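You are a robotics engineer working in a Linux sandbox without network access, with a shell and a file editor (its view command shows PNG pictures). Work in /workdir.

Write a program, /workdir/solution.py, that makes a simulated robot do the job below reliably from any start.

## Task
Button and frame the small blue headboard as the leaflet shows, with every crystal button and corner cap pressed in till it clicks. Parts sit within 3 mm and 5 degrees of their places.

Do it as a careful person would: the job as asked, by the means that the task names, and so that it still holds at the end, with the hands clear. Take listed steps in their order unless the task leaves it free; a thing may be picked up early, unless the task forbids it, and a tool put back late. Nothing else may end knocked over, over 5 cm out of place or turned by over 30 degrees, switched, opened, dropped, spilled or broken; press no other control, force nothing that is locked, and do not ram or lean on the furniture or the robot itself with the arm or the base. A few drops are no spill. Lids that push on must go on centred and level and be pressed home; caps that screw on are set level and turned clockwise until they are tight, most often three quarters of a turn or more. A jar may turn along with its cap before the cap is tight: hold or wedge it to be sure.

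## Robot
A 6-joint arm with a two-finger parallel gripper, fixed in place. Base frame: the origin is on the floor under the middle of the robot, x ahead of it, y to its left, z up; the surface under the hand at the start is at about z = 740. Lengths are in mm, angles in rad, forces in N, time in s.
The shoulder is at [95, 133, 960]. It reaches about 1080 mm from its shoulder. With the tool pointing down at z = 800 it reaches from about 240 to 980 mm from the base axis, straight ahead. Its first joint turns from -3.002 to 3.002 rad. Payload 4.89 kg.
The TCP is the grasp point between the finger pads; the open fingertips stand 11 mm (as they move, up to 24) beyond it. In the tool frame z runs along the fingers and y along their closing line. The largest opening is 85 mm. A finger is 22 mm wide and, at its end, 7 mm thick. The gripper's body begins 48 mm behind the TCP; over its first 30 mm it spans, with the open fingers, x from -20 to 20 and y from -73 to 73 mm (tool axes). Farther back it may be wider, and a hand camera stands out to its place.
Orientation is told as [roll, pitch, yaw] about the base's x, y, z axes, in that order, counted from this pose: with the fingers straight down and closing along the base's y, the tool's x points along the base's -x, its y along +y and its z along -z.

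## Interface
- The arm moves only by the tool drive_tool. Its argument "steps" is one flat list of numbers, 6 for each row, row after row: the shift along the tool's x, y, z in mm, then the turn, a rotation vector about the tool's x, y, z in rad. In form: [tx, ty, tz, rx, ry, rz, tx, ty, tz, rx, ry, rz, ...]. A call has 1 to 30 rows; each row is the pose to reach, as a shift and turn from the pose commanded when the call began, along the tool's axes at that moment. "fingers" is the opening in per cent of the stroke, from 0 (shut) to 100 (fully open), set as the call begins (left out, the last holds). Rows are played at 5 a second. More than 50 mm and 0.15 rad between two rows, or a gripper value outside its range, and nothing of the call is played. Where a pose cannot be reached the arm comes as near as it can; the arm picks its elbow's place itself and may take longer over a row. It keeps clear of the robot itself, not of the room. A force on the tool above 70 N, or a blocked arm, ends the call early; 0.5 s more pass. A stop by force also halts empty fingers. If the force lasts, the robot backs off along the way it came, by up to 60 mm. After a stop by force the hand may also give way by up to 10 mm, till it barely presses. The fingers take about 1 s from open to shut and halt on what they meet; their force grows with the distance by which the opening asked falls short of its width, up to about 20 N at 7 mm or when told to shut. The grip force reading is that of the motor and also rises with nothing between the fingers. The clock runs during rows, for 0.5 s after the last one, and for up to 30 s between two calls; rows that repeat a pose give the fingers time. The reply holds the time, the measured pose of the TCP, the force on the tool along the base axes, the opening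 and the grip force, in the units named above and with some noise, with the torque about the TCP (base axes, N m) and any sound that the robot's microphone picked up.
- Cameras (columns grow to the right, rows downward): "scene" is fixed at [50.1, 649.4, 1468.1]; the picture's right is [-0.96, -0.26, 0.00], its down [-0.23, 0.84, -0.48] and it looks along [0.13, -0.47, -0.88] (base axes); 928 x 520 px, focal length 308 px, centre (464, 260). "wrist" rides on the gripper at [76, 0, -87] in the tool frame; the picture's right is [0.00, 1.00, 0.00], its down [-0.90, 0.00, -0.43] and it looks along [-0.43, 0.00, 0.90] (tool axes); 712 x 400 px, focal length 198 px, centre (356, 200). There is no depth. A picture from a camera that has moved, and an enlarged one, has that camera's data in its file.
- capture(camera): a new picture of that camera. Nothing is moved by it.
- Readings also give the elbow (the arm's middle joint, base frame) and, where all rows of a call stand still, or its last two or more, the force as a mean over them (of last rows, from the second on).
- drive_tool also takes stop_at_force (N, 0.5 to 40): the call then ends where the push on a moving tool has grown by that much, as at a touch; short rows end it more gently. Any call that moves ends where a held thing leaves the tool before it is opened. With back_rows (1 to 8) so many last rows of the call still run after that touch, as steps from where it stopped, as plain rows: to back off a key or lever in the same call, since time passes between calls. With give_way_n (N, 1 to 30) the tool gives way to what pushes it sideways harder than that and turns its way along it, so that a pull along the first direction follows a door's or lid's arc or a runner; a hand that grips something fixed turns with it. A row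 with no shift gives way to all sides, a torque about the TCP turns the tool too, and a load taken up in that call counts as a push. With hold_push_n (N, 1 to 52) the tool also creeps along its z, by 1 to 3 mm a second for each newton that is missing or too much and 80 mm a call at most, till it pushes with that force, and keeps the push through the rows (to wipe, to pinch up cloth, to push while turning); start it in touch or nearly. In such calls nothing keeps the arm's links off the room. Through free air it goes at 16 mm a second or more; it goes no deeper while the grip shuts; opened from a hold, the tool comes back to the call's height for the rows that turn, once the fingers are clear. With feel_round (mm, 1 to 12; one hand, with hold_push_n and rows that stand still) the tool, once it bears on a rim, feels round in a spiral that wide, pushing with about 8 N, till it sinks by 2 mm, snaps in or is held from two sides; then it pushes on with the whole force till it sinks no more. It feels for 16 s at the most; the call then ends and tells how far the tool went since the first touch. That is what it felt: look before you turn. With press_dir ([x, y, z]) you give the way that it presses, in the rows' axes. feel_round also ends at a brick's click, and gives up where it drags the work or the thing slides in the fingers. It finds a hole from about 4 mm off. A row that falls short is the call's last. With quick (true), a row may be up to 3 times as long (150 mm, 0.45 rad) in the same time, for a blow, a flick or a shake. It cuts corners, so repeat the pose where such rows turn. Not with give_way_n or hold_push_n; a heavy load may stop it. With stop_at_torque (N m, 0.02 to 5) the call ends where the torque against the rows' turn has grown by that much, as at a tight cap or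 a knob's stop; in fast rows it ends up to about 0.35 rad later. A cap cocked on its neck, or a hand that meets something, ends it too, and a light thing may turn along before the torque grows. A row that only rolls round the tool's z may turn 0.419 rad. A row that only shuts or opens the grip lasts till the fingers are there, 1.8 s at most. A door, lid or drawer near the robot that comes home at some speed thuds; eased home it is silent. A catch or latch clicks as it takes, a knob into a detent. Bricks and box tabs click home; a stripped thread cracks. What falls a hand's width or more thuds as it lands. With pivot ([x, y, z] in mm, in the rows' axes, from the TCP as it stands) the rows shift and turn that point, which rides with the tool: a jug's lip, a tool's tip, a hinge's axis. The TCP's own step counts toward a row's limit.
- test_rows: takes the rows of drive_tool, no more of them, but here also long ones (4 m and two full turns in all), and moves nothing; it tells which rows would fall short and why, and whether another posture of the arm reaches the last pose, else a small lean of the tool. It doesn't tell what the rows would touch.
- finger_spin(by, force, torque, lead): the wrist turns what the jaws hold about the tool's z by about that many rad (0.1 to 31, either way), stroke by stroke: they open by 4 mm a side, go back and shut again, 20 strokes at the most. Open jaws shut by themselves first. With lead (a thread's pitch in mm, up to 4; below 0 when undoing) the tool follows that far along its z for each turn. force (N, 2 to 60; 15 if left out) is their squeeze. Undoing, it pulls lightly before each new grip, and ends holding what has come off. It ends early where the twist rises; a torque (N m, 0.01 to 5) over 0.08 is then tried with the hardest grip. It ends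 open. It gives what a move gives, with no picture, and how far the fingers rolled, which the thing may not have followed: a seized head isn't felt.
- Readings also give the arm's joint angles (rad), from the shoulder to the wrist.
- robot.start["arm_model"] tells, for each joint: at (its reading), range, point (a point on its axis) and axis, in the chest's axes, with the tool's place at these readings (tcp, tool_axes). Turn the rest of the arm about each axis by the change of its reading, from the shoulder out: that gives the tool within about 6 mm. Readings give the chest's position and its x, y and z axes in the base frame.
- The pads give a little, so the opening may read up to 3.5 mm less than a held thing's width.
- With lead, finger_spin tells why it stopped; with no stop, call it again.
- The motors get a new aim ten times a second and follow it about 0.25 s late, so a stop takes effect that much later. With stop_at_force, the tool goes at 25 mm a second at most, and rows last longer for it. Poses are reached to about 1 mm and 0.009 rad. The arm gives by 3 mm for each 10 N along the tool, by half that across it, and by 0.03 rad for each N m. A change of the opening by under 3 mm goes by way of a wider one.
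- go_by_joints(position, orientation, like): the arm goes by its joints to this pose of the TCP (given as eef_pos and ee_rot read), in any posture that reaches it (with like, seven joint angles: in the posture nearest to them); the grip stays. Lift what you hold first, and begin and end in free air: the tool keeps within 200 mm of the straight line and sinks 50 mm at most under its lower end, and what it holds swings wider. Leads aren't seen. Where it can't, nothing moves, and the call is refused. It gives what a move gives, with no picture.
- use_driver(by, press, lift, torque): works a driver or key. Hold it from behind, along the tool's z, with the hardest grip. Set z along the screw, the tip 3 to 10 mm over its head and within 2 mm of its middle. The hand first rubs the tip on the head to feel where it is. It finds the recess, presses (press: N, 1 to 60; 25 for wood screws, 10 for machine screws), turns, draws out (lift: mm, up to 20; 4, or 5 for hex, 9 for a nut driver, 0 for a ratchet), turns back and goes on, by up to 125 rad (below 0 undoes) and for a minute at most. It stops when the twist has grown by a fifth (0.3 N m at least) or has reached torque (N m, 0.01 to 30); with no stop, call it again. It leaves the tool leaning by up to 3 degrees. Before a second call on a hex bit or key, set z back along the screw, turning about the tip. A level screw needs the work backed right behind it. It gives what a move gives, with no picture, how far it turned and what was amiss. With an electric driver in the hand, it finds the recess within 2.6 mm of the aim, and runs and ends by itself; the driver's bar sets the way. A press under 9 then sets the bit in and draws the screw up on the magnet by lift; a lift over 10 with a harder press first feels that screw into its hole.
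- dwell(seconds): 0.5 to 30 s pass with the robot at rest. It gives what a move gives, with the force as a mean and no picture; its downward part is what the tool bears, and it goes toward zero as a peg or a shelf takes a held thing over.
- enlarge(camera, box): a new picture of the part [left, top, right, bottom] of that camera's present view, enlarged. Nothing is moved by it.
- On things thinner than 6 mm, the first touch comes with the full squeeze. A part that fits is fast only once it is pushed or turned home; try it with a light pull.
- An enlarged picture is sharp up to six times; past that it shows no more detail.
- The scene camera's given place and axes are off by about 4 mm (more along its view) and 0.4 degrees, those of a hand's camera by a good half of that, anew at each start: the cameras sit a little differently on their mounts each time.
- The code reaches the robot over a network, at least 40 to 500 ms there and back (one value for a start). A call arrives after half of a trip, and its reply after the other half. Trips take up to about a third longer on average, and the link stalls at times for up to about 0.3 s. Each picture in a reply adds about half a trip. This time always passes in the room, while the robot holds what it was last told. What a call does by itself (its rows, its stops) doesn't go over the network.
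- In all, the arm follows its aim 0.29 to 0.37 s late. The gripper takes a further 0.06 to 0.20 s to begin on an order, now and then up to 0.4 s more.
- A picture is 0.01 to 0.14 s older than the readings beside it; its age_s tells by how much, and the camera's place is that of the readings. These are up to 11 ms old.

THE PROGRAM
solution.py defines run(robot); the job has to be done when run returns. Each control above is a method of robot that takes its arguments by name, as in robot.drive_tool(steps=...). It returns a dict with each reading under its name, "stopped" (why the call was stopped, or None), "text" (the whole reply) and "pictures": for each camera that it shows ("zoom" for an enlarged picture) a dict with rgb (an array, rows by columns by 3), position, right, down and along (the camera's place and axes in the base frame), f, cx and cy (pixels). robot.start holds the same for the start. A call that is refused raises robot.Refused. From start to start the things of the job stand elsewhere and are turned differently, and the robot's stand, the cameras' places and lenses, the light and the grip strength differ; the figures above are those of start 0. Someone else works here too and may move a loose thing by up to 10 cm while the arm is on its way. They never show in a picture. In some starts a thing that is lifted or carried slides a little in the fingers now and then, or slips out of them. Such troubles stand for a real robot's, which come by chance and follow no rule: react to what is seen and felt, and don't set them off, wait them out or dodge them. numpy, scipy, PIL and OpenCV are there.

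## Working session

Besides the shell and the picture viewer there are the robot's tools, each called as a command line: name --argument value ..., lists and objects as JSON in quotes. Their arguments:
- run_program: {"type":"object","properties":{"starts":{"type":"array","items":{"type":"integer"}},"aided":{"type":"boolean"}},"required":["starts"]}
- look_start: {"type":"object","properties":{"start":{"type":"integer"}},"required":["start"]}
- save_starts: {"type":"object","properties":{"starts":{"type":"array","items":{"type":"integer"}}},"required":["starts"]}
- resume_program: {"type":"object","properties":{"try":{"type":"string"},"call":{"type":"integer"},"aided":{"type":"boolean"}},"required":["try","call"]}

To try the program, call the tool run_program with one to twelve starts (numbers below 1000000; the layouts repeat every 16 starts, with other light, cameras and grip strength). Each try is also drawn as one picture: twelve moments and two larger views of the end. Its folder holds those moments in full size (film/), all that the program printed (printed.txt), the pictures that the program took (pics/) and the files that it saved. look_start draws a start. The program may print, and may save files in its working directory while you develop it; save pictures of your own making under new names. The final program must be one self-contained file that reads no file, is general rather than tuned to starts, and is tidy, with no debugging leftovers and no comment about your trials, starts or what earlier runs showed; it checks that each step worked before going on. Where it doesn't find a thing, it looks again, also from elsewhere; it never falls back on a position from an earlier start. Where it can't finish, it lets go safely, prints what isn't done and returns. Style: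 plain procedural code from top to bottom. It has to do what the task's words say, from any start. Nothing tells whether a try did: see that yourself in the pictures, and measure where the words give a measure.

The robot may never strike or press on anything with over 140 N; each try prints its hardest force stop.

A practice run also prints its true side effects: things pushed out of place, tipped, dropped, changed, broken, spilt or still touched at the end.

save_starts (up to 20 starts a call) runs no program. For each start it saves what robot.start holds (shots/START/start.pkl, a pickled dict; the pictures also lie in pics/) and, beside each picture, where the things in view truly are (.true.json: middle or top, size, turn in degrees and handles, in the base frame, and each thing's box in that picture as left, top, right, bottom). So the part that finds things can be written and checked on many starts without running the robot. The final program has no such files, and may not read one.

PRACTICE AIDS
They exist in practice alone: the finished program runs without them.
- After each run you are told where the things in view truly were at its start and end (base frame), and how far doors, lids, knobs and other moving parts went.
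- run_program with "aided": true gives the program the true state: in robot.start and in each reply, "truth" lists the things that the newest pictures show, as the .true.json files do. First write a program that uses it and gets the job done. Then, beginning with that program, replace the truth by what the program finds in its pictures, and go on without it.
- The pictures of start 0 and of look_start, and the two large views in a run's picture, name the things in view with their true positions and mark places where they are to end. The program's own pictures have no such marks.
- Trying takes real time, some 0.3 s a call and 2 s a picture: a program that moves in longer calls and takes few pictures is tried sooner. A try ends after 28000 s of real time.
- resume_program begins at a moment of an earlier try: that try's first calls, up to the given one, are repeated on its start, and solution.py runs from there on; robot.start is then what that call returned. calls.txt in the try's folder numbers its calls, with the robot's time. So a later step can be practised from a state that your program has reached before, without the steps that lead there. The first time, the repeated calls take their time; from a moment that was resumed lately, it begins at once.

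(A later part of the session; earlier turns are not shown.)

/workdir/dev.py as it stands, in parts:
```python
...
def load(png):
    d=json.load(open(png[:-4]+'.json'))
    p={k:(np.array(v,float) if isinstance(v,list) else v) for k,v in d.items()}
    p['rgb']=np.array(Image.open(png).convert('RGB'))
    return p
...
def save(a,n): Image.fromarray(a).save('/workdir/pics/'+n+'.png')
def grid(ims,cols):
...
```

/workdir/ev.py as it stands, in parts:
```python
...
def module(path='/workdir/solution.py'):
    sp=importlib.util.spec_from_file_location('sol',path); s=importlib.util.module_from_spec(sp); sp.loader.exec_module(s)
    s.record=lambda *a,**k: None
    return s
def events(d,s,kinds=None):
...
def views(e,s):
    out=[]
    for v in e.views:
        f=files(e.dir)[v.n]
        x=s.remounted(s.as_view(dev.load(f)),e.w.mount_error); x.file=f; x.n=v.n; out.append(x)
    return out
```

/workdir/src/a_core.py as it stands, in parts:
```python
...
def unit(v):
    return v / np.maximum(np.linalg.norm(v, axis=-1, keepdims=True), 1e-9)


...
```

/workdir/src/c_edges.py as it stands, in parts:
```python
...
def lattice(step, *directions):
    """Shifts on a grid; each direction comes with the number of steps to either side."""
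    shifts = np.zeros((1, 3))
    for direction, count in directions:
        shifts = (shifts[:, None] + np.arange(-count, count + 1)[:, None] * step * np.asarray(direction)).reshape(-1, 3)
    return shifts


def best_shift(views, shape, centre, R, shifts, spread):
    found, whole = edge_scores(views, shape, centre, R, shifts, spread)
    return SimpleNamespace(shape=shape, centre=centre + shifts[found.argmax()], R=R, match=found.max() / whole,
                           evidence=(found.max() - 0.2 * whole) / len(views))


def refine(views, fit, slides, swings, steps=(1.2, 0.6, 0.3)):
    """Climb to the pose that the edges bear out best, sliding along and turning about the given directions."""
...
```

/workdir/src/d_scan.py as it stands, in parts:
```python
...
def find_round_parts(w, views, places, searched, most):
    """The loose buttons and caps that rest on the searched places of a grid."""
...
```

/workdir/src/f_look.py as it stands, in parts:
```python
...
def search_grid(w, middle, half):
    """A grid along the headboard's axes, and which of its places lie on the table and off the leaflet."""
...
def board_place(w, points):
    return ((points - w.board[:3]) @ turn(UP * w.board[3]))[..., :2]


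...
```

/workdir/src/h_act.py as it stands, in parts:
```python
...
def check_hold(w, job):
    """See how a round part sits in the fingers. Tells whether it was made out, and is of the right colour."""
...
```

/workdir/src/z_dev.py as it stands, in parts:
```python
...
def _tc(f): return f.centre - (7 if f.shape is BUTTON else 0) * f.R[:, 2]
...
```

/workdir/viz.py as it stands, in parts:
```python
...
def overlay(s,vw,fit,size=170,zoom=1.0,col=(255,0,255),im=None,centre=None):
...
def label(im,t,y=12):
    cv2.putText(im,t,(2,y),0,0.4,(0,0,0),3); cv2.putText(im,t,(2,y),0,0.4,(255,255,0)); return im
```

run_program --starts '[3,4,0,5,9,11,13,14]' --aided true

```text
start 3: the program did not end by itself; ended at 64 s after 46 calls; force stops 0; side effects: none; picture: runs/012_start3/film.png
truly, at the start (base frame, mm): long frame rail middle [910.0, 47.0, 752.0], turned 45.0 degrees; short frame rail middle [766.0, 82.0, 752.0], turned 42.0 degrees; long frame rail middle [1020.0, 31.0, 752.0], turned 40.0 degrees; short frame rail middle [886.0, 128.0, 752.0], turned -134.0 degrees; clear crystal button middle [341.0, 453.0, 754.0], turned -42.0 degrees; clear crystal button middle [477.0, 265.0, 754.0], turned 180.0 degrees; clear crystal button middle [264.0, 523.0, 754.0], turned 54.0 degrees; clear crystal button middle [433.0, 421.0, 754.0], turned -157.0 degrees; clear crystal button middle [531.0, 688.0, 754.0], turned 153.0 degrees; clear crystal button middle [587.0, 590.0, 754.0], turned 15.0 degrees; amber crystal button middle [332.0, 732.0, 750.0], turned -175.0 degrees; amber crystal button middle [307.0, 675.0, 754.0], turned 98.0 degrees; amber crystal button middle [343.0, 517.0, 754.0], turned -139.0 degrees; amber crystal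 button middle [445.0, 738.0, 754.0], turned -153.0 degrees; corner cap middle [447.0, 383.0, 748.0], turned -171.0 degrees; corner cap middle [675.0, 510.0, 748.0], turned -53.0 degrees
truly, at the end (base frame, mm): long frame rail middle [910.0, 47.0, 752.0], turned 45.0 degrees; short frame rail middle [766.0, 82.0, 752.0], turned 42.0 degrees; long frame rail middle [1020.0, 31.0, 752.0], turned 40.0 degrees; short frame rail middle [886.0, 128.0, 752.0], turned -134.0 degrees; clear crystal button middle [341.0, 453.0, 754.0], turned -42.0 degrees; clear crystal button middle [477.0, 265.0, 754.0], turned 180.0 degrees; clear crystal button middle [264.0, 523.0, 754.0], turned 54.0 degrees; clear crystal button middle [433.0, 421.0, 754.0], turned -157.0 degrees; clear crystal button middle [531.0, 688.0, 754.0], turned 153.0 degrees; clear crystal button middle [587.0, 590.0, 754.0], turned 15.0 degrees; amber crystal button middle [332.0, 732.0, 750.0], turned -175.0 degrees; amber crystal button middle [307.0, 675.0, 754.0], turned 98.0 degrees; amber crystal button middle [343.0, 517.0, 754.0], turned -139.0 degrees; amber crystal button middle [445.0, 738.0, 754.0], turned -153.0 degrees; corner cap middle [447.0, 383.0, 748.0], turned -171.0 degrees; corner cap middle [675.0, 510.0, 748.0], turned -53.0 degrees
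fit 57 57 0.091 [-1.594100e+00 -3.488000e-01  9.697000e-01 -2.600000e-03  4.300000e-03
 -2.100000e-03  6.602481e+02  3.053992e+02  7.674990e+02 -7.789000e-01]

start 4: the program ran to its end; ended at 2028 s after 757 calls; force stops 0; side effects: none; picture: runs/012_start4/film.png
truly, at the start (base frame, mm): long frame rail middle [895.0, 0.0, 752.0], turned 49.0 degrees; short frame rail middle [651.0, 126.0, 752.0], turned 43.0 degrees; long frame rail middle [838.0, 81.0, 752.0], turned 32.0 degrees; short frame rail middle [718.0, 100.0, 752.0], turned 43.0 degrees; clear crystal button middle [365.0, 430.0, 751.0], turned -41.0 degrees; clear crystal button middle [276.0, 376.0, 754.0], turned -144.0 degrees; clear crystal button middle [239.0, 436.0, 754.0], turned -5.0 degrees; clear crystal button middle [44.0, 458.0, 754.0], turned -65.0 degrees; clear crystal button middle [544.0, 523.0, 754.0], turned -88.0 degrees; clear crystal button middle [462.0, 577.0, 754.0], turned -154.0 degrees; amber crystal button middle [243.0, 699.0, 754.0], turned -9.0 degrees; amber crystal button middle [165.0, 400.0, 754.0], turned -90.0 degrees; amber crystal button middle [137.0, 598.0, 754.0], turned 132.0 degrees; amber crystal button middle [340.0, 727.0, 754.0], turned 46.0 degrees; corner cap middle [70.0, 547.0, 748.0], turned 146.0 degrees; corner cap middle [56.0, 485.0, 748.0], turned -58.0 degrees
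truly, at the end (base frame, mm): long frame rail middle [598.0, 385.0, 764.0], turned 135.0 degrees; short frame rail middle [629.0, 196.0, 764.0], turned 45.0 degrees; long frame rail middle [440.0, 228.0, 764.0], turned 135.0 degrees; short frame rail middle [408.0, 417.0, 764.0], turned 45.0 degrees; clear crystal button middle [432.0, 315.0, 768.0], turned -78.0 degrees; clear crystal button middle [447.0, 378.0, 768.0], turned -154.0 degrees; clear crystal button middle [528.0, 219.0, 768.0], turned 84.0 degrees; clear crystal button middle [510.0, 393.0, 768.0], turned -109.0 degrees; clear crystal button middle [606.0, 297.0, 768.0], turned -103.0 degrees; clear crystal button middle [591.0, 234.0, 768.0], turned 177.0 degrees; amber crystal button middle [543.0, 282.0, 768.0], turned -53.0 degrees; amber crystal button middle [480.0, 267.0, 768.0], turned -133.0 degrees; amber crystal button middle [495.0, 330.0, 768.0], turned 89.0 degrees; amber crystal button middle [558.0, 345.0, 768.0], turned 1.0 degrees; corner cap middle [551.0, 118.0, 785.0], turned 58.0 degrees; corner cap middle [487.0, 495.0, 785.0], turned -63.0 degrees
                                                                                                                                                                                                                                                                                                                                                                                                                                                                                                                                                                                                                                                                                                                                                                                                                                                                                                                                                                                                                                                                                                                                                                                                                                                                                      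                                                                                                                                                                                                                                                                                                                                                                                                                                                                                                                                                                                                                                                                                                                                                                                                                                                                                                                                                                                                                                                                                                                                                                                                                                                                                                          end

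start 0: the program ran to its end; ended at 1777 s after 769 calls; force stops 0; side effects: none; picture: runs/012_start0/film.png
truly, at the start (base frame, mm): long frame rail middle [813.0, 47.0, 752.0], turned -134.0 degrees; short frame rail middle [474.0, 155.0, 752.0], turned -36.0 degrees; long frame rail middle [946.0, 58.0, 752.0], turned 38.0 degrees; short frame rail middle [790.0, 113.0, 752.0], turned 48.0 degrees; clear crystal button middle [303.0, 489.0, 754.0], turned 105.0 degrees; clear crystal button middle [221.0, 492.0, 754.0], turned -111.0 degrees; clear crystal button middle [180.0, 484.0, 754.0], turned -44.0 degrees; clear crystal button middle [188.0, 611.0, 754.0], turned -70.0 degrees; clear crystal button middle [345.0, 397.0, 754.0], turned 142.0 degrees; clear crystal button middle [272.0, 392.0, 754.0], turned 21.0 degrees; amber crystal button middle [509.0, 641.0, 754.0], turned -113.0 degrees; amber crystal button middle [291.0, 668.0, 754.0], turned -94.0 degrees; amber crystal button middle [462.0, 477.0, 754.0], turned 89.0 degrees; amber crystal button middle [574.0, 573.0, 754.0], turned 148.0 degrees; corner cap middle [258.0, 441.0, 748.0], turned -124.0 degrees; corner cap middle [128.0, 501.0, 748.0], turned -63.0 degrees
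truly, at the end (base frame, mm): long frame rail middle [511.0, 227.0, 764.0], turned -45.0 degrees; short frame rail middle [478.0, 416.0, 764.0], turned 45.0 degrees; long frame rail middle [668.0, 385.0, 764.0], turned 135.0 degrees; short frame rail middle [700.0, 196.0, 764.0], turned 45.0 degrees; clear crystal button middle [676.0, 297.0, 768.0], turned 75.0 degrees; clear crystal button middle [502.0, 315.0, 768.0], turned 41.0 degrees; clear crystal button middle [661.0, 234.0, 768.0], turned -89.0 degrees; clear crystal button middle [598.0, 219.0, 768.0], turned -129.0 degrees; clear crystal button middle [517.0, 378.0, 768.0], turned 127.0 degrees; clear crystal button middle [580.0, 393.0, 768.0], turned 6.0 degrees; amber crystal button middle [550.0, 267.0, 768.0], turned -146.0 degrees; amber crystal button middle [628.0, 345.0, 768.0], turned -125.0 degrees; amber crystal button middle [565.0, 330.0, 768.0], turned 75.0 degrees; amber crystal button middle [613.0, 282.0, 768.0], turned 117.0 degrees; corner cap middle [557.0, 495.0, 785.0], turned -153.0 degrees; corner cap middle [400.0, 337.0, 785.0], turned -78.0 degrees
                                                                                                                                                                                                                                                                                                                                                                                                                                                                                                                                                                                                                                                                                                                                                                                                                                                                                                                                                                                                                                                                                                                                                                                                                                                                                      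                                                                                                                                                                                                                                                                                                                                                                                                                                                                                                                                                                                                                                                                                                                                                                                                                                                                                                                                                                                                                                                                                                                                                                                                                                                                                                          end

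start 5: the program ran to its end; ended at 1443 s after 758 calls; force stops 0; side effects: none; picture: runs/012_start5/film.png
truly, at the start (base frame, mm): long frame rail middle [881.0, -33.0, 752.0], turned 48.0 degrees; short frame rail middle [836.0, 92.0, 752.0], turned 52.0 degrees; long frame rail middle [1027.0, -24.0, 752.0], turned 36.0 degrees; short frame rail middle [847.0, 12.0, 752.0], turned 43.0 degrees; clear crystal button middle [177.0, 433.0, 750.0], turned -131.0 degrees; clear crystal button middle [391.0, 323.0, 754.0], turned 4.0 degrees; clear crystal button middle [430.0, 379.0, 754.0], turned -124.0 degrees; clear crystal button middle [219.0, 520.0, 754.0], turned 67.0 degrees; clear crystal button middle [494.0, 607.0, 754.0], turned -92.0 degrees; clear crystal button middle [371.0, 404.0, 754.0], turned 57.0 degrees; amber crystal button middle [303.0, 330.0, 754.0], turned -136.0 degrees; amber crystal button middle [614.0, 523.0, 754.0], turned -47.0 degrees; amber crystal button middle [297.0, 590.0, 754.0], turned -118.0 degrees; amber crystal button middle [292.0, 497.0, 754.0], turned -24.0 degrees; corner cap middle [251.0, 363.0, 748.0], turned 63.0 degrees; corner cap middle [748.0, 404.0, 748.0], turned 148.0 degrees
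truly, at the end (base frame, mm): long frame rail middle [580.0, 158.0, 764.0], turned 135.0 degrees; short frame rail middle [769.0, 126.0, 764.0], turned 45.0 degrees; long frame rail middle [738.0, 314.0, 764.0], turned 135.0 degrees; short frame rail middle [549.0, 347.0, 764.0], turned 45.0 degrees; clear crystal button middle [572.0, 245.0, 768.0], turned -139.0 degrees; clear crystal button middle [587.0, 308.0, 768.0], turned -11.0 degrees; clear crystal button middle [746.0, 226.0, 768.0], turned -154.0 degrees; clear crystal button middle [668.0, 149.0, 768.0], turned 8.0 degrees; clear crystal button middle [650.0, 323.0, 768.0], turned -122.0 degrees; clear crystal button middle [731.0, 163.0, 768.0], turned 25.0 degrees; amber crystal button middle [635.0, 260.0, 768.0], turned -168.0 degrees; amber crystal button middle [683.0, 211.0, 768.0], turned -78.0 degrees; amber crystal button middle [698.0, 274.0, 768.0], turned -160.0 degrees; amber crystal button middle [620.0, 197.0, 768.0], turned -70.0 degrees; corner cap middle [847.0, 203.0, 786.0], turned 3.0 degrees; corner cap middle [628.0, 424.0, 785.0], turned 150.0 degrees
                                                                                                                                                                                                                                                                                                                                                                                                                                                                                                                                                                                                                                                                                                                                                                                                                                                                                                                                                                                                                                                                                                                                                                                                                                                                                     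                                                                                                                                                                                                                                                                                                                                                                                                                                                                                                                                                                                                                                                                                                                                                                                                                                                                                                                                                                                                                                                                                                                                                                                                                                                                                                           end

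start 9: the program ran to its end; ended at 1715 s after 747 calls; force stops 0; side effects: none; picture: runs/012_start9/film.png
truly, at the start (base frame, mm): long frame rail middle [791.0, 161.0, 752.0], turned 45.0 degrees; short frame rail middle [677.0, 230.0, 752.0], turned 37.0 degrees; long frame rail middle [866.0, 119.0, 752.0], turned -146.0 degrees; short frame rail middle [761.0, 221.0, 752.0], turned 45.0 degrees; clear crystal button middle [345.0, 389.0, 754.0], turned 34.0 degrees; clear crystal button middle [371.0, 343.0, 754.0], turned 138.0 degrees; clear crystal button middle [172.0, 748.0, 754.0], turned -85.0 degrees; clear crystal button middle [396.0, 826.0, 754.0], turned -22.0 degrees; clear crystal button middle [574.0, 613.0, 750.0], turned -159.0 degrees; clear crystal button middle [134.0, 605.0, 754.0], turned 166.0 degrees; amber crystal button middle [232.0, 645.0, 754.0], turned 86.0 degrees; amber crystal button middle [476.0, 705.0, 754.0], turned 152.0 degrees; amber crystal button middle [171.0, 550.0, 754.0], turned 21.0 degrees; amber crystal button middle [305.0, 422.0, 754.0], turned 39.0 degrees; corner cap middle [254.0, 869.0, 748.0], turned -14.0 degrees; corner cap middle [313.0, 498.0, 748.0], turned -58.0 degrees
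truly, at the end (base frame, mm): long frame rail middle [475.0, 333.0, 764.0], turned 135.0 degrees; short frame rail middle [443.0, 522.0, 764.0], turned 45.0 degrees; long frame rail middle [632.0, 491.0, 764.0], turned -45.0 degrees; short frame rail middle [665.0, 302.0, 764.0], turned 45.0 degrees; clear crystal button middle [641.0, 403.0, 768.0], turned 19.0 degrees; clear crystal button middle [626.0, 340.0, 768.0], turned 119.0 degrees; clear crystal button middle [467.0, 421.0, 768.0], turned 65.0 degrees; clear crystal button middle [481.0, 484.0, 768.0], turned -37.0 degrees; clear crystal button middle [563.0, 325.0, 768.0], turned -145.0 degrees; clear crystal button middle [544.0, 499.0, 768.0], turned 139.0 degrees; amber crystal button middle [530.0, 436.0, 768.0], turned 55.0 degrees; amber crystal button middle [515.0, 373.0, 768.0], turned 118.0 degrees; amber crystal button middle [593.0, 451.0, 768.0], turned -10.0 degrees; amber crystal button middle [578.0, 388.0, 768.0], turned 22.0 degrees; corner cap middle [586.0, 223.0, 785.0], turned -105.0 degrees; corner cap middle [743.0, 381.0, 785.0], turned -73.0 degrees
                                                                                                                                                                                                                                                                                                                                                                                                                                                                                                                                                                                                                                                                                                                                                                                                                                                                                                                                                                                                                                                                                                                                                                                                                                                                                       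                                                                                                                                                                                                                                                                                                                                                                                                                                                                                                                                                                                                                                                                                                                                                                                                                                                                                                                                                                                                                                                                                                                                                                                                                                                                                                         end

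start 11: the program ran to its end; ended at 1356 s after 816 calls; force stops 0; side effects: none; picture: runs/012_start11/film.png
truly, at the start (base frame, mm): long frame rail middle [822.0, 115.0, 752.0], turned 41.0 degrees; short frame rail middle [739.0, 215.0, 752.0], turned 45.0 degrees; long frame rail middle [928.0, 43.0, 752.0], turned 33.0 degrees; short frame rail middle [806.0, 194.0, 752.0], turned -134.0 degrees; clear crystal button middle [194.0, 562.0, 754.0], turned -99.0 degrees; clear crystal button middle [291.0, 815.0, 754.0], turned -178.0 degrees; clear crystal button middle [231.0, 648.0, 754.0], turned -67.0 degrees; clear crystal button middle [267.0, 555.0, 754.0], turned -172.0 degrees; clear crystal button middle [206.0, 521.0, 754.0], turned -70.0 degrees; clear crystal button middle [483.0, 553.0, 750.0], turned -72.0 degrees; amber crystal button middle [144.0, 607.0, 754.0], turned -65.0 degrees; amber crystal button middle [506.0, 697.0, 754.0], turned -50.0 degrees; amber crystal button middle [584.0, 631.0, 754.0], turned -88.0 degrees; amber crystal button middle [340.0, 506.0, 754.0], turned -110.0 degrees; corner cap middle [247.0, 737.0, 748.0], turned 19.0 degrees; corner cap middle [316.0, 810.0, 748.0], turned 153.0 degrees
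truly, at the end (base frame, mm): long frame rail middle [512.0, 297.0, 764.0], turned 135.0 degrees; short frame rail middle [701.0, 266.0, 764.0], turned 45.0 degrees; long frame rail middle [668.0, 455.0, 764.0], turned 135.0 degrees; short frame rail middle [479.0, 486.0, 764.0], turned -135.0 degrees; clear crystal button middle [677.0, 368.0, 768.0], turned -145.0 degrees; clear crystal button middle [580.0, 464.0, 768.0], turned 151.0 degrees; clear crystal button middle [662.0, 305.0, 768.0], turned -112.0 degrees; clear crystal button middle [503.0, 386.0, 768.0], turned 92.0 degrees; clear crystal button middle [599.0, 290.0, 768.0], turned -87.0 degrees; clear crystal button middle [518.0, 449.0, 768.0], turned -96.0 degrees; amber crystal button middle [566.0, 401.0, 768.0], turned -111.0 degrees; amber crystal button middle [551.0, 338.0, 768.0], turned 37.0 degrees; amber crystal button middle [629.0, 416.0, 768.0], turned -100.0 degrees; amber crystal button middle [614.0, 353.0, 768.0], turned -137.0 degrees; corner cap middle [779.0, 345.0, 785.0], turned -72.0 degrees; corner cap middle [558.0, 565.0, 785.0], turned 139.0 degrees
                                                                                                                                                                                                                                                                                                                                                                                                                                                                                                                                                                                                                                                                                                                                                                                                                                                                                                                                                                                                                                                                                                                                                                                                                                                                                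                                                                                                                                                                                                                                                                                                                                                                                                                                                                                                                                                                                                                                                                                                                                                                                                                                                                                                                                                                                                                                                                                                                                                                                                                                                                                                                end

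start 13: the program ran to its end; ended at 1812 s after 697 calls; force stops 0; side effects: none; picture: runs/012_start13/film.png
truly, at the start (base frame, mm): long frame rail middle [848.0, 16.0, 752.0], turned 48.0 degrees; short frame rail middle [804.0, 126.0, 752.0], turned 50.0 degrees; long frame rail middle [1020.0, -13.0, 752.0], turned -167.0 degrees; short frame rail middle [819.0, 62.0, 752.0], turned 45.0 degrees; clear crystal button middle [411.0, 392.0, 754.0], turned -173.0 degrees; clear crystal button middle [585.0, 549.0, 754.0], turned 103.0 degrees; clear crystal button middle [264.0, 519.0, 754.0], turned 139.0 degrees; clear crystal button middle [503.0, 610.0, 754.0], turned 44.0 degrees; clear crystal button middle [185.0, 506.0, 754.0], turned -81.0 degrees; clear crystal button middle [320.0, 291.0, 754.0], turned -178.0 degrees; amber crystal button middle [238.0, 652.0, 750.0], turned -32.0 degrees; amber crystal button middle [291.0, 412.0, 750.0], turned -16.0 degrees; amber crystal button middle [221.0, 434.0, 754.0], turned -144.0 degrees; amber crystal button middle [346.0, 682.0, 754.0], turned -121.0 degrees; corner cap middle [264.0, 664.0, 748.0], turned 2.0 degrees; corner cap middle [552.0, 693.0, 748.0], turned 121.0 degrees
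truly, at the end (base frame, mm): long frame rail middle [545.0, 193.0, 764.0], turned 135.0 degrees; short frame rail middle [734.0, 161.0, 764.0], turned 45.0 degrees; long frame rail middle [702.0, 350.0, 764.0], turned 135.0 degrees; short frame rail middle [513.0, 382.0, 764.0], turned 45.0 degrees; clear crystal button middle [551.0, 343.0, 768.0], turned 174.0 degrees; clear crystal button middle [633.0, 184.0, 768.0], turned 73.0 degrees; clear crystal button middle [537.0, 280.0, 768.0], turned 125.0 degrees; clear crystal button middle [614.0, 358.0, 768.0], turned 87.0 degrees; clear crystal button middle [696.0, 199.0, 768.0], turned -139.0 degrees; clear crystal button middle [711.0, 262.0, 768.0], turned 168.0 degrees; amber crystal button middle [585.0, 232.0, 768.0], turned -89.0 degrees; amber crystal button middle [600.0, 295.0, 768.0], turned -41.0 degrees; amber crystal button middle [662.0, 310.0, 768.0], turned 54.0 degrees; amber crystal button middle [648.0, 247.0, 768.0], turned -165.0 degrees; corner cap middle [435.0, 303.0, 785.0], turned -14.0 degrees; corner cap middle [813.0, 240.0, 785.0], turned 122.0 degrees
                                                                                                                                                                                                                                                                                                                                                                                                                                                                                                                                                                                                                                                                                                                                                                                                                                                                                                                                                                                                                                                                                                                                                                                                                                                                                      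                                                                                                                                                                                                                                                                                                                                                                                                                                                                                                                                                                                                                                                                                                                                                                                                                                                                                                                                                                                                                                                                                                                                                                                                                                                                                                          end

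start 14: the program ran to its end; ended at 1310 s after 746 calls; force stops 0; side effects: none; picture: runs/012_start14/film.png
truly, at the start (base frame, mm): long frame rail middle [922.0, 67.0, 752.0], turned 45.0 degrees; short frame rail middle [842.0, 171.0, 752.0], turned 51.0 degrees; long frame rail middle [989.0, -37.0, 752.0], turned 24.0 degrees; short frame rail middle [825.0, 65.0, 752.0], turned 47.0 degrees; clear crystal button middle [276.0, 551.0, 754.0], turned -69.0 degrees; clear crystal button middle [314.0, 730.0, 750.0], turned -98.0 degrees; clear crystal button middle [314.0, 373.0, 754.0], turned -18.0 degrees; clear crystal button middle [349.0, 504.0, 754.0], turned -150.0 degrees; clear crystal button middle [295.0, 479.0, 754.0], turned -12.0 degrees; clear crystal button middle [462.0, 405.0, 754.0], turned 8.0 degrees; amber crystal button middle [370.0, 349.0, 754.0], turned -147.0 degrees; amber crystal button middle [630.0, 578.0, 754.0], turned -60.0 degrees; amber crystal button middle [264.0, 633.0, 754.0], turned 143.0 degrees; amber crystal button middle [529.0, 703.0, 754.0], turned -92.0 degrees; corner cap middle [297.0, 400.0, 748.0], turned -116.0 degrees; corner cap middle [333.0, 747.0, 748.0], turned 168.0 degrees
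truly, at the end (base frame, mm): long frame rail middle [582.0, 226.0, 764.0], turned 135.0 degrees; short frame rail middle [550.0, 415.0, 764.0], turned 45.0 degrees; long frame rail middle [739.0, 384.0, 764.0], turned 135.0 degrees; short frame rail middle [771.0, 195.0, 764.0], turned 45.0 degrees; clear crystal button middle [732.0, 234.0, 768.0], turned 110.0 degrees; clear crystal button middle [573.0, 315.0, 768.0], turned -120.0 degrees; clear crystal button middle [670.0, 219.0, 768.0], turned -49.0 degrees; clear crystal button middle [651.0, 393.0, 768.0], turned -175.0 degrees; clear crystal button middle [747.0, 297.0, 768.0], turned -41.0 degrees; clear crystal button middle [588.0, 378.0, 768.0], turned -4.0 degrees; amber crystal button middle [684.0, 282.0, 768.0], turned -161.0 degrees; amber crystal button middle [636.0, 330.0, 768.0], turned -73.0 degrees; amber crystal button middle [621.0, 267.0, 768.0], turned 99.0 degrees; amber crystal button middle [699.0, 345.0, 768.0], turned -121.0 degrees; corner cap middle [849.0, 274.0, 785.0], turned -102.0 degrees; corner cap middle [628.0, 495.0, 785.0], turned 166.0 degrees
                                                                                                                                                                                                                                                                                                                                                                                                                                                                                                                                                                                                                                                                                                                                                                                                                                                                                                                                                                                                                                                                                                                                                                                                                                                                                  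                                                                                                                                                                                                                                                                                                                                                                                                                                                                                                                                                                                                                                                                                                                                                                                                                                                                                                                                                                                                                                                                                                                                                                                                                                                                                                              end
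```

```bash
cd /workdir; awk 'NR<8||NR%4==0' mon.txt | tr '\n' ';'; echo; tail -3 runs/012_start3/calls.txt; ls runs/012_start3; (dmesg 2>/dev/null | tail -3); for k in 4 0 5 9 11 13 14; do grep "^real\|^Not\|^The" runs/012_start$k/printed.txt | tr '\n' ' '; echo; done; python3 lg.py runs/012_start{4,0,5,9} | grep -v "FALSE g"
```

```text
20:08:21 368 1 0.47;20:09:21 462 8 0.40;20:10:21 996 17 1.40;20:11:21 3243 17 5.46;20:13:06 3605 16 16.67;20:14:06 3780 15 12.66;20:15:06 3828 15 11.13;20:16:07 3832 15 10.78;20:20:08 1938 15 6.08;20:24:08 1986 15 2.67;20:28:08 2033 15 1.17;20:32:09 2053 15 1.37;20:36:09 1349 9 0.60;20:40:09 1121 9 0.81;20:44:09 809 6 1.16;20:48:10 445 1 0.10;20:52:10 280 1 0.00;
44 61.5 s enlarge
45 63.4 s drive_tool
46 63.5 s enlarge
calls.txt
events.pkl
film
film.png
pics
printed.txt
solution.py
The headboard is buttoned and framed. real 2224 cpu 244 
The headboard is buttoned and framed. real 2044 cpu 183 
The headboard is buttoned and framed. real 1500 cpu 230 
The headboard is buttoned and framed. real 2060 cpu 200 
The headboard is buttoned and framed. real 1466 cpu 206 
The headboard is buttoned and framed. real 2011 cpu 189 
The headboard is buttoned and framed. real 1397 cpu 183 
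===== runs/012_start4
SURVEY call 46 table [-595. -230.] [595. 335.] holder [-320. 41.] leaflet [14. 217.]
 clbut [-197 -19] t23 m0.40 WRONG(clear t42 [0.7 0.5 -1.4]) g0.13 b0.00
JOB 2 amber button 305.1
 look 120 [-476. -63.] ambut [-476 -63] t0 m0.73 e[-0.2 1.1 1. ]
 grasp ('direct', 'lean 0 T 0 open 42 room 17.0')
 grip 30.1 
 hold 137 0.8 [-1.5 1.2 4.2] [2.2 3.7 0.2] [-32 3] t4 m0.80 WRONG(amber t3 [2.3 1.1 -3.3])
 insert (0, 0) height 1.2 stop 0.0 [0.9 0.6 0.1] True False lean 4.0
JOB 8 clear button 867.1
 look 335 [-289. -106.] clbut [-289 -106] t0 m0.72 e[0.2 0.3 0. ]
 grasp ('direct', 'lean 0 T 0 open 42 room 17.7')
 grip 29.7 
 hold 351 0.81 [0.6 1.2 0.8] [1.6 -2.2 0.1] [68 -55] t2 m0.81 e[0.2 0.8 0.1]
 sink 12.8 [-0.4 0. 12.8] [0.6 0.7 1. ]
 insert (0, 0) height 13.8 stop 1.0 [0.6 0.7 1. ] True False lean 3.0
 hold 361 0.66 [2.1 -1.6 -5.3] [-1.5 -4.4 0.3] [70 -54] t4 m0.66 WRONG(clear t2 [1.8 -1.6 5. ])
 sink 11.3 [0.2 -0. 11.3] [0.1 0.4 1.4]
 insert (0, 0) height 19.2 stop 8.0 [0.1 0.4 1.4] True False lean 7.0
 hold 370 0.78 [-3. -0.3 4.4] [0.8 5.2 -0.3] [65 -54] t5 m0.78 e[-0.2 0.9 0.4]
 insert ((1.8), (0.0)) height 2.2 stop 2.0 [-2.7 2.5 2.3] False False lean 2.0
JOB 9 clear button 1002.5
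 look 391 [472. 207.] clbut [421 216] t20 m0.32 FALSE
 look 397 [-197. -19.] clbut [-199 -18] t42 m0.58 e[0.2 0.6 -0.3]
 grasp None
 push [-189. 14.] [-199. -63.] [0.6 0.8 0.6] False
 pushed [0.1 0.5 0.6] False
 look 412 [-208. -87.] clbut [-203 -78] t50 m0.57 e[0.1 0.9 -0.6]
 grasp ('direct', 'lean 20 T 30 open 42 room 1.7')
 grip 29.6 
 hold 427 0.69 [-0.6 0.6 1.7] [0.6 -0.7 -0.4] [-68 -52] t1 m0.69 e[1.2 2.3 -1.1]
 insert (0, 0) height 2.6 stop 3.0 [1. -1.6 0.6] False False lean 29.0
JOB 17 cap 1811.1
SURVEY call 717 table [-595. -230.] [595. 335.] holder [-321. 41.] leaflet [14. 217.]
 look 721 [-397. -133.] cap [-397 -134] t0 m1.11 e[0.2 0.3 0. ]
 grasp ('direct', 'lean 0 T 0 open 34 room 3.8')
 grip 21.8 
 hold 740 0.85 [-0.1 0.9 0.4] [-0.5 -2. 0. ] [-158 112] t2 m0.85 e[0.4 1. -0.9]
 insert (0, 0) height 0.6 stop 0.0 [-0.5 -0.2 2.4] False False lean 2.0
The headboard is buttoned and framed.
real 2224 cpu 244
end
===== runs/012_start0
SURVEY call 46 table [-595. -230.] [595. 350.] holder [-337. 53.] leaflet [45. 198.]
JOB 9 clear button 897.8
 look 394 [-392. -129.] ?but [-392 -129] t180 m0.77 e[-1.1 -1.4 0.5] | cap [-337 -139] t180 m0.42 WRONG(corner t0 [-5.7 3.3 -4. ])
 grasp ('aside', 'lean 59 T 120 open 42 room 3.9')
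 grip 29.5 
 lay [-295. 225.] tilt 70.0 lean 50.0
 look 423 [-276. 230.] clbut [-287 230] t25 m0.35 WRONG(clear t50 [1. 0.7 -3.3])
 grasp ('direct', 'lean 15 T 10 open 42 room 6.7')
 hover 0.35 [0.4 -0.5 0.2]
 grip 22.0 
 lay [-278. 230.] tilt 0.0 lean 10.0
 look 449 [-275. 230.] clbut [-275 219] t50 m0.52 e[-0.1 -0.9 -0.1]
 grasp ('direct', 'lean 15 T 35 open 42 room 7.6')
 grip 29.8 
 hold 465 0.64 [-1. -0.4 1.4] [0.1 1.5 -0.1] [-68 -54] t1 m0.64 e[0.6 0.1 -1.2]
 sink 4.8 [-0.5 0.3 4.8] [2.9 1.3 -1.1]
 insert (0, 0) height 9.9 stop 5.0 [2.9 1.3 -1.1] True False lean 35.0
 hold 474 0.68 [-0.3 0.3 0.2] [-0.5 -0. 0.4] [-69 -54] t0 m0.68 e[0.9 0.1 -0.9]
 insert (0, 0) height 5.3 stop 5.0 [-0.3 -0.1 0. ] False False lean 36.0
===== runs/012_start5
SURVEY call 46 table [-595. -230.] [595. 365.] holder [-352. 46.] leaflet [-4. 217.]
JOB 12 short rail 935.8
 look 492 [226. 24.] sho [226 24] t0 m0.96 e[-0.8 -0. 0.3]
 grasp ('direct', 'lean 0 T 0 open 40 room 11.2')
 grip 28.1 
 STOP 509 stopped in row 6: the held thing left the tool; the commanded pose is now the measured one
SLIPPED short rail [835. 93. 830.] 0.0 stopped in row 6: the held thing left the tool; the commanded pose is now the measured one
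SURVEY call 543 table [-595. -230.] [595. 365.] holder [-352. 46.] leaflet [-4. 217.]
 look 547 [290. -25.] sho [290 -25] t0 m0.94 e[-1.3 0.3 0.3]
 grasp ('direct', 'lean 0 T 0 open 40 room 6.7')
 grip 28.0 
 insert (0, 0) height 3.9 stop 4.0 [1.1 -1.8 0.4] False False lean 0.0
 press 8 height -0.8 [0.2 -0.9 0.8] True False
===== runs/012_start9
SURVEY call 46 table [-595. -230.] [595. 345.] holder [-335. 47.] leaflet [0. 214.]
JOB 8 clear button 768.4
 look 346 [-125. 152.] clbut [-125 152] t50 m0.68 e[-0.4 0.9 -0.1] | cap [-112 173] t0 m0.61 FALSE
 grasp ('direct', 'lean 22 T 45 open 35 room 1.4')
 grip 30.1 
 hold 359 0.88 [0.5 0.2 -1.1] [2. -1.5 2.2] [66 -56] t3 m0.88 e[-0.1 0.8 0.8]
 lay [-412. -134.] tilt 50.0 lean 2.0
 look 373 [-415. -130.] clbut [-414 -128] t50 m0.67 e[1.2 0.2 -0.1]
 grasp ('direct', 'lean 29 T 20 open 42 room 4.9')
 grip 29.7 
 hold 389 0.85 [-0.6 0.2 -0.2] [-0.7 0. -0.3] [68 -53] t0 m0.85 e[0.3 1. -0.6]
 insert (0, 0) height 3.1 stop 3.0 [-0.2 0. -0.5] False False lean 20.0
JOB 9 clear button 919.8
 look 407 [-609. -149.] 
 look 413 [-508. -31.] ?but [-508 -30] t180 m0.71 e[-0. 0.2 0.5]
 grasp ('aside', 'lean 59 T 120 open 42 room 3.8')
 grip 29.8 
 lay [-509. -124.] tilt 70.0 lean 50.0
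 look 444 [-495. -111.] clbut [-501 -116] t50 m0.67 e[0.4 0.9 -0.1]
 grasp ('direct', 'lean 29 T 20 open 42 room 4.9')
 grip 29.4 
 hold 463 0.65 [0. 0.6 1.1] [0. 0.7 0. ] [-68 -55] t0 m0.65 e[1.1 0.3 -0.3]
 insert (0, 0) height 5.4 stop 4.0 [1.9 2.8 1.1] False False lean 20.0
```

```bash
cd /workdir && python3 lg.py runs/012_start{11,13,14} | grep -v "FALSE g" | head -70; cat > q4.py <<'EOF'
import ev, dev, viz, numpy as np, sys
s=ev.module()
ims=[]
for d,ns in (('runs/012_start4',(137,351,361)),('runs/011_start6',(538,))):
  for e in ev.events(d,s,['hold']):
    if e.n in ns:
        v=ev.views(e,s)[0]; w=e.w
        got=[]
        s.report_hold=lambda w,part,fit,view,job: got.append(fit)
        s.photo=lambda *a: v
        s.check_hold(w,e.job)
        ims+=[viz.label(viz.overlay(s,v,e.part,300,1.0),'prior %d'%e.n),viz.label(viz.overlay(s,v,got[0],300,1.0,centre=e.part.centre),'fit %.2f'%got[0].match)]
dev.save(dev.grid(ims,4),'q4')
EOF
python3 q4.py
```

```text
===== runs/012_start11
SURVEY call 46 table [-595. -230.] [595. 350.] holder [-335. 47.] leaflet [-0. 214.]
JOB 3 amber button 312.8
 look 174 [-284. 168.] ambut [-284 168] t0 m0.75 e[0.3 -1.8 -0.5]
 grasp ('direct', 'lean 0 T 0 open 42 room 17.1')
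 grip 30.0 
 hold 193 0.8 [-1.5 -1.2 0.8] [0.5 -2.2 0.1] [1 -55] t2 m0.80 e[1.8 -1.5 -0.9]
 sink 12.3 [0.3 0.1 11.9] [0. 0.2 0.9]
 insert (0, 0) height 12.9 stop 1.0 [0. 0.2 0.9] True False lean 3.0
 hold 203 0.76 [1.1 1.6 1.1] [0.8 -3.7 0.3] [1 -57] t4 m0.76 e[-0.6 -0.6 -2.1]
 sink 9.9 [-0.7 1.3 7.4] [-1.7 1.1 0.8]
 sink 7.4 [-0.9 1.4 6.4] [-1.8 0.8 -2. ]
 sink 6.4 [-0.5 1.1 1.9] [-3.1 1.2 2.3]
 insert (0, 0) height 3.9 stop 2.0 [-3.1 1.2 2.3] False False lean 6.0
JOB 7 clear button 553.4
 look 330 [-202. 46.] clbut [-202 46] t50 m0.67 e[1.6 -1.7 -0.1]
 grasp None
 grip 27.4 
 lay [-468. -120.] tilt 0.0 lean 50.0
 look 352 [-474. -130.] clbut [-489 -126] t50 m0.57 e[1.2 0. -1.1]
 grasp ('direct', 'lean 24 T 25 open 42 room 4.7')
 grip 29.4 
 hold 371 0.87 [-0.6 0. -1.5] [1.1 -2.9 0.6] [-100 -1] t3 m0.87 e[1.4 -0.8 -0.3]
 insert (0, 0) height 6.3 stop 6.0 [1.8 1.9 -0.1] False False lean 27.0
JOB 8 clear button 658.5
 look 392 [-373. -167.] ?but [-374 -167] t180 m0.71 e[1.1 -0.9 -0.5]
 grasp ('aside', 'lean 59 T 120 open 42 room 2.9')
 grip 29.3 
 lay [-473. -140.] tilt 70.0 lean 50.0
 look 423 [-455. -130.] ?but [-464 -136] t167 m0.34 WRONG(clear t49 [2.4 -2.1 2.8])
 grasp ('aside', 'lean 60 T 108 open 42 room 1.4')
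 hover 0.27 [-4.6 2. -2.5]
 grip 21.7 
 lay [-492. -140.] tilt 70.0 lean 38.0
 look 451 [-475. -130.] clbut [-481 -139] t89 m0.45 e[0.6 -0.8 2.5]
 grasp ('direct', 'lean 55 T 34 open 42 room 5.7')
 grip 29.5 
 hold 463 0.72 [-1.2 0.4 3.4] [-0.6 -0.7 0.4] [67 -58] t1 m0.72 e[-0.6 -0.5 -0.5]
 sink 6.7 [-0.8 0.2 0.3] [-3.1 2.9 1. ]
 insert (0, 0) height 4.3 stop 4.0 [-3.1 2.9 1. ] False False lean 36.0
JOB 9 clear button 823.5
 look 485 [-355. -100.] cap [-326 -120] t0 m1.06 FALSE | ?but [-354 -100] t180 m0.73 e[0.8 -1.1 -0.5]
 grasp ('aside', 'lean 59 T 120 open 42 room 2.9')
 grip 29.6 
 lay [-452. -140.] tilt 70.0 lean 50.0
 look 509 [-435. -130.] clbut [-443 -135] t50 m0.53 e[1.1 -1.4 -0.1]
 grasp ('direct', 'lean 29 T 20 open 42 room 5.0')
 grip 29.7 
 hold 528 0.63 [0.1 -0.6 1.4] [0. -0.7 0. ] [-69 -53] t0 m0.63 e[0.8 -1.4 -0.4]
 insert (0, 0) height 2.7 stop 3.0 [0.3 0.2 -0.3] False False lean 20.0
===== runs/012_start13
SURVEY call 46 table [-595. -230.] [595. 355.] holder [-335. 45.] leaflet [85. 198.]
JOB 9 clear button 1025.8
 look 394 [-430. -79.] clbut [-430 -79] t2 m0.78 e[-0.5 0.8 -0.5] | ?but [-452 -76] t169 m0.34 FALSE
 grasp ('direct', 'lean 0 T 2 open 42 room 7.7')
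 grip 30.2 
 hold 413 0.74 [1.1 0.3 -1.2] [-0.7 -3.7 0.3] [-68 -58] t3 m0.74 e[-0.8 -0.2 1.4]
 sink 11.4 [-0. -0.3 11.3] [0.2 0. 1.7]
 insert (0, 0) height 15.3 stop 4.0 [0.2 0. 1.7] True False lean 6.0
 hold 423 0.7 [0. -0.5 0.9] [2.2 4.5 -0.3] [-68 -55] t5 m0.70 e[0.1 0.4 0.9]
 insert (0, 0) height 0.9 stop 1.0 [1. 0.6 -0.7] True True lean 1.0
===== runs/012_start14
SURVEY call 46 table [-595. -230.] [595. 370.] holder [-334. 48.] leaflet [45. 213.]
 clbut [-539 59] t47 m0.66 WRONG(clear t50 [0.2 -0.5 -4.8]) g0.06 b0.00
JOB 6 clear button 504.6
 look 275 [-445. -95.] clbut [-445 -95] t0 m0.64 e[1. -1.2 0. ]
 grasp ('direct', 'lean 0 T 0 open 42 room 17.4')
 grip 30.2 
 hold 294 0.8 [-1.5 -1.4 0.3] [0. -5.2 0.2] [102 1] t4 m0.80 e[1.1 -1.3 0.2]
 sink 8.8 [-0.9 0.6 7.8] [-2.8 2.1 -1. ]
```

View /workdir/pics/q4.png

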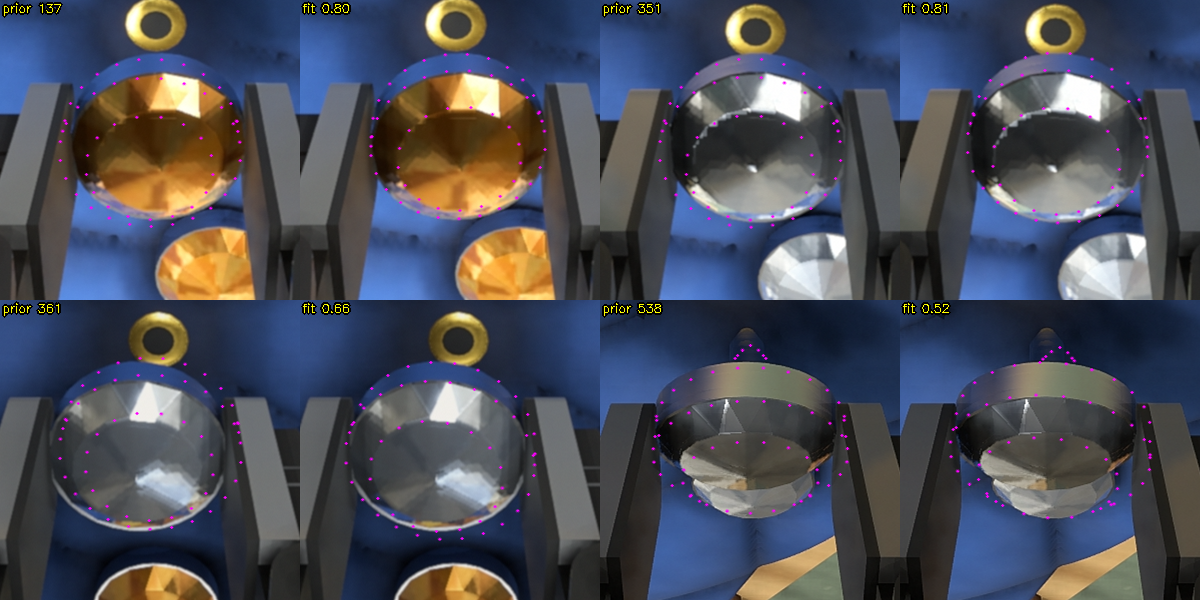

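```bash
cd /workdir && cat > q5.py <<'EOF'
import ev, dev, viz, numpy as np, sys, glob, pickle
from types import SimpleNamespace
s=ev.module()
rows=[]
def tr(e,f):
    pool=[t for t in e.truth if ('crystal' if f.shape is s.BUTTON else 'cap') in t['name']]
    if not pool: return None
    t=min(pool,key=lambda t:np.linalg.norm(s._tc(f)-t['centre']))
    return t if np.linalg.norm(s._tc(f)-t['centre'])<14 else None
for d in sys.argv[2:]:
  for e in ev.events(d,s,['hold']):
    t=tr(e,e.part)
    if t is None: continue
    v=ev.views(e,s)[0]; w=e.w; part=e.part; x,y,z=w.R.T
    sight=s.unit(part.centre-v.position); perp=s.unit(np.cross(y,sight))
    got=[]; s.report_hold=lambda w,part,fit,view,job: got.append(fit); s.photo=lambda *a: v
    s.check_hold(w,e.job)
    F={'prior':s.best_shift([v],part.shape,part.centre,part.R,np.zeros((1,3)),0),'old':got[0]}
    c=s.best_shift([v],part.shape,part.centre,part.R,s.lattice(0.6,(y,3),(perp,8)),0.5)
    F['h0']=s.refine([v],c,[y,perp],[],(0.6,0.3,0.15))
    F['depth']=s.refine([v],F['h0'],[y,perp,sight],[],(0.6,0.3,0.3,0.15))
    F['pitch']=s.refine([v],F['h0'],[y,perp],[y],(0.6,0.3,0.15))
    F['both']=s.refine([v],F['h0'],[y,perp,sight],[y],(0.6,0.3,0.15))
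    rows.append(dict(d=d,n=e.n,name=part.shape.name,R=w.R,t=t,lean=np.degrees(np.arccos(-z[2])),F={k:(s._tc(f)-t['centre'],f.R[:,2],f.match,f.evidence,f.centre-part.centre) for k,f in F.items()}))
pickle.dump(rows,open(sys.argv[1],'wb'))
EOF
python3 q5.py h0.pkl runs/011_start{2,4,6,7,8,10} & python3 q5.py h1.pkl runs/012_start{4,0,5,9,11,13,14}; wait
cat > q6.py <<'EOF'
import pickle,numpy as np
np.set_printoptions(precision=2,suppress=True,linewidth=150)
rows=pickle.load(open('h0.pkl','rb'))+pickle.load(open('h1.pkl','rb'))
bias={d:np.median([r['F']['prior'][0] for r in rows if r['d']==d],0) for d in {r['d'] for r in rows}}
for name in ('button','cap'):
  for lo,hi in ((0,10),(10,60)):
    R=[r for r in rows if r['name']==name and lo<=r['lean']<hi]
    print(name,lo,len(R),'true tilts',np.bincount([r['t']['tilt'] for r in R]))
    for k in R[0]['F'] if R else []:
        E=np.array([(r['F'][k][0]-bias[r['d']])@r['R'] for r in R]); T=np.array([np.degrees(np.arccos(min(1,r['F'][k][1][2])))-r['t']['tilt'] for r in R])
        print('  %-6s'%k,'mean',E.mean(0),'sd',E.std(0),'max',np.abs(E).max(0),'tilt err',np.sqrt((T**2).mean()).round(1),np.abs(T).max().round(),'match',np.mean([r['F'][k][2] for r in R]).round(2),np.min([r['F'][k][2] for r in R]).round(2))
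for r in rows:
    e=(r['F']['prior'][0]-bias[r['d']])@r['R']
    if np.abs(e).max()>2.2 or r['t']['tilt']>4: print(r['d'],r['n'],r['name'],round(r['lean']),e,r['t']['tilt'],{k:round(f[2],2) for k,f in r['F'].items()}.values().__repr__().replace('np.float64',''))
EOF
python3 q6.py
```

```text
button 0 114 true tilts [31 58 15  4  4  0  2]
  prior  mean [-0.    0.06 -0.08] sd [0.57 0.45 0.79] max [1.93 1.43 4.62] tilt err 1.4 6.0 match 0.43 0.13
  old    mean [-0.17  0.13  0.51] sd [0.72 0.71 0.97] max [2.24 1.86 4.66] tilt err 1.3 3.0 match 0.79 0.66
  h0     mean [0.17 0.17 0.05] sd [0.68 0.77 0.76] max [2.27 1.97 4.97] tilt err 1.4 6.0 match 0.75 0.63
  depth  mean [-0.1   0.16  0.44] sd [0.73 0.76 0.96] max [2.27 1.95 4.48] tilt err 1.4 6.0 match 0.77 0.65
  pitch  mean [0.18 0.18 0.05] sd [0.69 0.75 0.76] max [2.36 1.82 4.97] tilt err 1.4 6.0 match 0.76 0.63
  both   mean [-0.15  0.16  0.49] sd [0.79 0.75 1.08] max [2.88 1.95 5.51] tilt err 1.4 6.0 match 0.77 0.65
button 10 22 true tilts [ 2 13  5  0  0  0  0  1  0  0  0  0  0  0  0  0  0  0  1]
  prior  mean [-0.02  0.09 -0.44] sd [0.55 0.51 2.14] max [1.27 0.86 7.87] tilt err 4.2 18.0 match 0.32 -0.01
  old    mean [-0.05  0.28 -0.5 ] sd [1.22 0.62 4.24] max [ 4.26  1.26 17.55] tilt err 3.1 14.0 match 0.73 0.43
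  h0     mean [ 0.02  0.25 -0.41] sd [0.79 0.57 2.1 ] max [1.88 1.02 8.3 ] tilt err 4.2 18.0 match 0.66 0.32
  depth  mean [-0.15  0.25 -0.18] sd [0.86 0.58 2.92] max [ 2.2   1.16 11.5 ] tilt err 4.2 18.0 match 0.69 0.33
  pitch  mean [-0.01  0.26 -0.41] sd [0.85 0.56 2.11] max [2.05 1.02 8.34] tilt err 3.9 18.0 match 0.68 0.32
  both   mean [-0.35  0.21  0.04] sd [1.11 0.6  2.99] max [ 2.9   1.15 11.77] tilt err 3.9 18.0 match 0.7 0.35
cap 0 23 true tilts [21  2]
  prior  mean [-0.12  0.01 -0.02] sd [0.57 0.34 0.5 ] max [1.35 0.64 0.98] tilt err 0.3 1.0 match 0.45 0.15
  old    mean [-0.15 -0.04  0.18] sd [0.63 0.66 0.63] max [1.4  1.15 1.1 ] tilt err 1.9 3.0 match 0.85 0.83
  h0     mean [-0.13 -0.01 -0.03] sd [0.52 0.67 0.6 ] max [1.31 1.21 1.18] tilt err 0.3 1.0 match 0.82 0.74
  depth  mean [-0.25 -0.01  0.21] sd [0.72 0.66 0.82] max [1.62 1.19 1.94] tilt err 0.3 1.0 match 0.83 0.75
  pitch  mean [-0.12 -0.03 -0.02] sd [0.5  0.68 0.6 ] max [1.31 1.3  1.18] tilt err 1.5 4.0 match 0.82 0.72
  both   mean [-0.2  -0.01  0.12] sd [0.67 0.68 0.75] max [1.45 1.19 1.82] tilt err 1.4 4.0 match 0.83 0.74
cap 10 1 true tilts [1]
  prior  mean [ 0.14 -0.48 -0.32] sd [0. 0. 0.] max [0.14 0.48 0.32] tilt err 0.1 0.0 match 0.16 0.16
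  old    mean [ 1.29  0.57 -0.27] sd [0. 0. 0.] max [1.29 0.57 0.27] tilt err 2.0 2.0 match 0.84 0.84
  h0     mean [1.01 0.42 0.26] sd [0. 0. 0.] max [1.01 0.42 0.26] tilt err 0.1 0.0 match 0.84 0.84
  depth  mean [ 1.35  0.43 -0.23] sd [0. 0. 0.] max [1.35 0.43 0.23] tilt err 0.1 0.0 match 0.85 0.85
  pitch  mean [1.01 0.42 0.26] sd [0. 0. 0.] max [1.01 0.42 0.26] tilt err 0.1 0.0 match 0.84 0.84
  both   mean [ 1.35  0.43 -0.23] sd [0. 0. 0.] max [1.35 0.43 0.23] tilt err 0.1 0.0 match 0.85 0.85
runs/011_start6 538 button 22 [-0.45  0.71 -4.82] 7 dict_values([(0.18), (0.52), (0.47), (0.47), (0.49), (0.47)])
runs/011_start6 548 button 20 [-0.12  0.82 -7.87] 18 dict_values([(0.16), (0.43), (0.32), (0.33), (0.32), (0.35)])
runs/011_start8 57 button 0 [ 0.24  0.27 -2.99] 0 dict_values([(0.31), (0.82), (0.74), (0.81), (0.74), (0.81)])
runs/012_start4 370 button 6 [ 1.93  0.98 -4.62] 6 dict_values([(0.47), (0.78), (0.64), (0.65), (0.64), (0.65)])
runs/012_start11 463 button 35 [ 0.91 -0.08 -2.73] 1 dict_values([(-0.01), (0.72), (0.61), (0.62), (0.63), (0.64)])
runs/012_start13 423 button 6 [ 0.15  0.8  -1.57] 6 dict_values([(0.44), (0.7), (0.63), (0.67), (0.63), (0.68)])/workdir/q5.py:24: RuntimeWarning: invalid value encountered in arccos
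  rows.append(dict(d=d,n=e.n,name=part.shape.name,R=w.R,t=t,lean=np.degrees(np.arccos(-z[2])),F={k:(s._tc(f)-t['centre'],f.R[:,2],f.match,f.evidence,f.centre-part.centre) for k,f in F.items()}))
```

```bash
cd /workdir && cat > q7.py <<'EOF'
import ev, dev, viz, numpy as np, sys
from types import SimpleNamespace
s=ev.module()
ims=[]
for d,ns in (('runs/012_start11',(423,451)),('runs/011_start6',(257,560)),('runs/012_start0',(423,))):
  for e in ev.events(d,s,['look']):
    if e.n in ns:
        V=ev.views(e,s); w=e.w; part=e.part
        places, searched = s.search_grid(w, s.board_place(w, part.centre), (50, 50))
        found = s.find_round_parts(w, V, places, searched & (np.linalg.norm((places - part.centre)[..., :2], axis=-1) < 50), 6)
        f=min(found,key=lambda f:np.linalg.norm(f.centre-part.centre))
        ts=[min(v.truth,key=lambda t:np.linalg.norm(t['centre']-f.centre)) for v in e.views]
        print(d,e.n,[(t['centre'],t['yaw'],t['tilt']) for t in ts])
        ims+=[viz.label(viz.overlay(s,v,f,130,1.0),'%d %.2f'%(e.n,f.match)) for v in V]
dev.save(dev.grid(ims,9),'q7')
EOF
python3 q7.py
```

```text
runs/012_start11 423 [([161.0, 607.0, 750.0], 2.0, 49), ([161.0, 607.0, 750.0], 2.0, 49), ([161.0, 607.0, 750.0], 2.0, 49)]
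runs/012_start11 451 [([155.0, 621.0, 755.0], -51.0, 90), ([155.0, 621.0, 755.0], -51.0, 90), ([155.0, 621.0, 755.0], -51.0, 90)]
runs/011_start6 257 [([278.0, 501.0, 750.0], 98.0, 49), ([278.0, 501.0, 750.0], 98.0, 49), ([278.0, 501.0, 750.0], 98.0, 49)]
runs/011_start6 560 [([310.0, 474.0, 750.0], 102.0, 49), ([310.0, 474.0, 750.0], 102.0, 49)]
runs/012_start0 423 [([546.0, 673.0, 750.0], 30.0, 50), ([546.0, 673.0, 750.0], 30.0, 50), ([546.0, 673.0, 750.0], 30.0, 50)]
```

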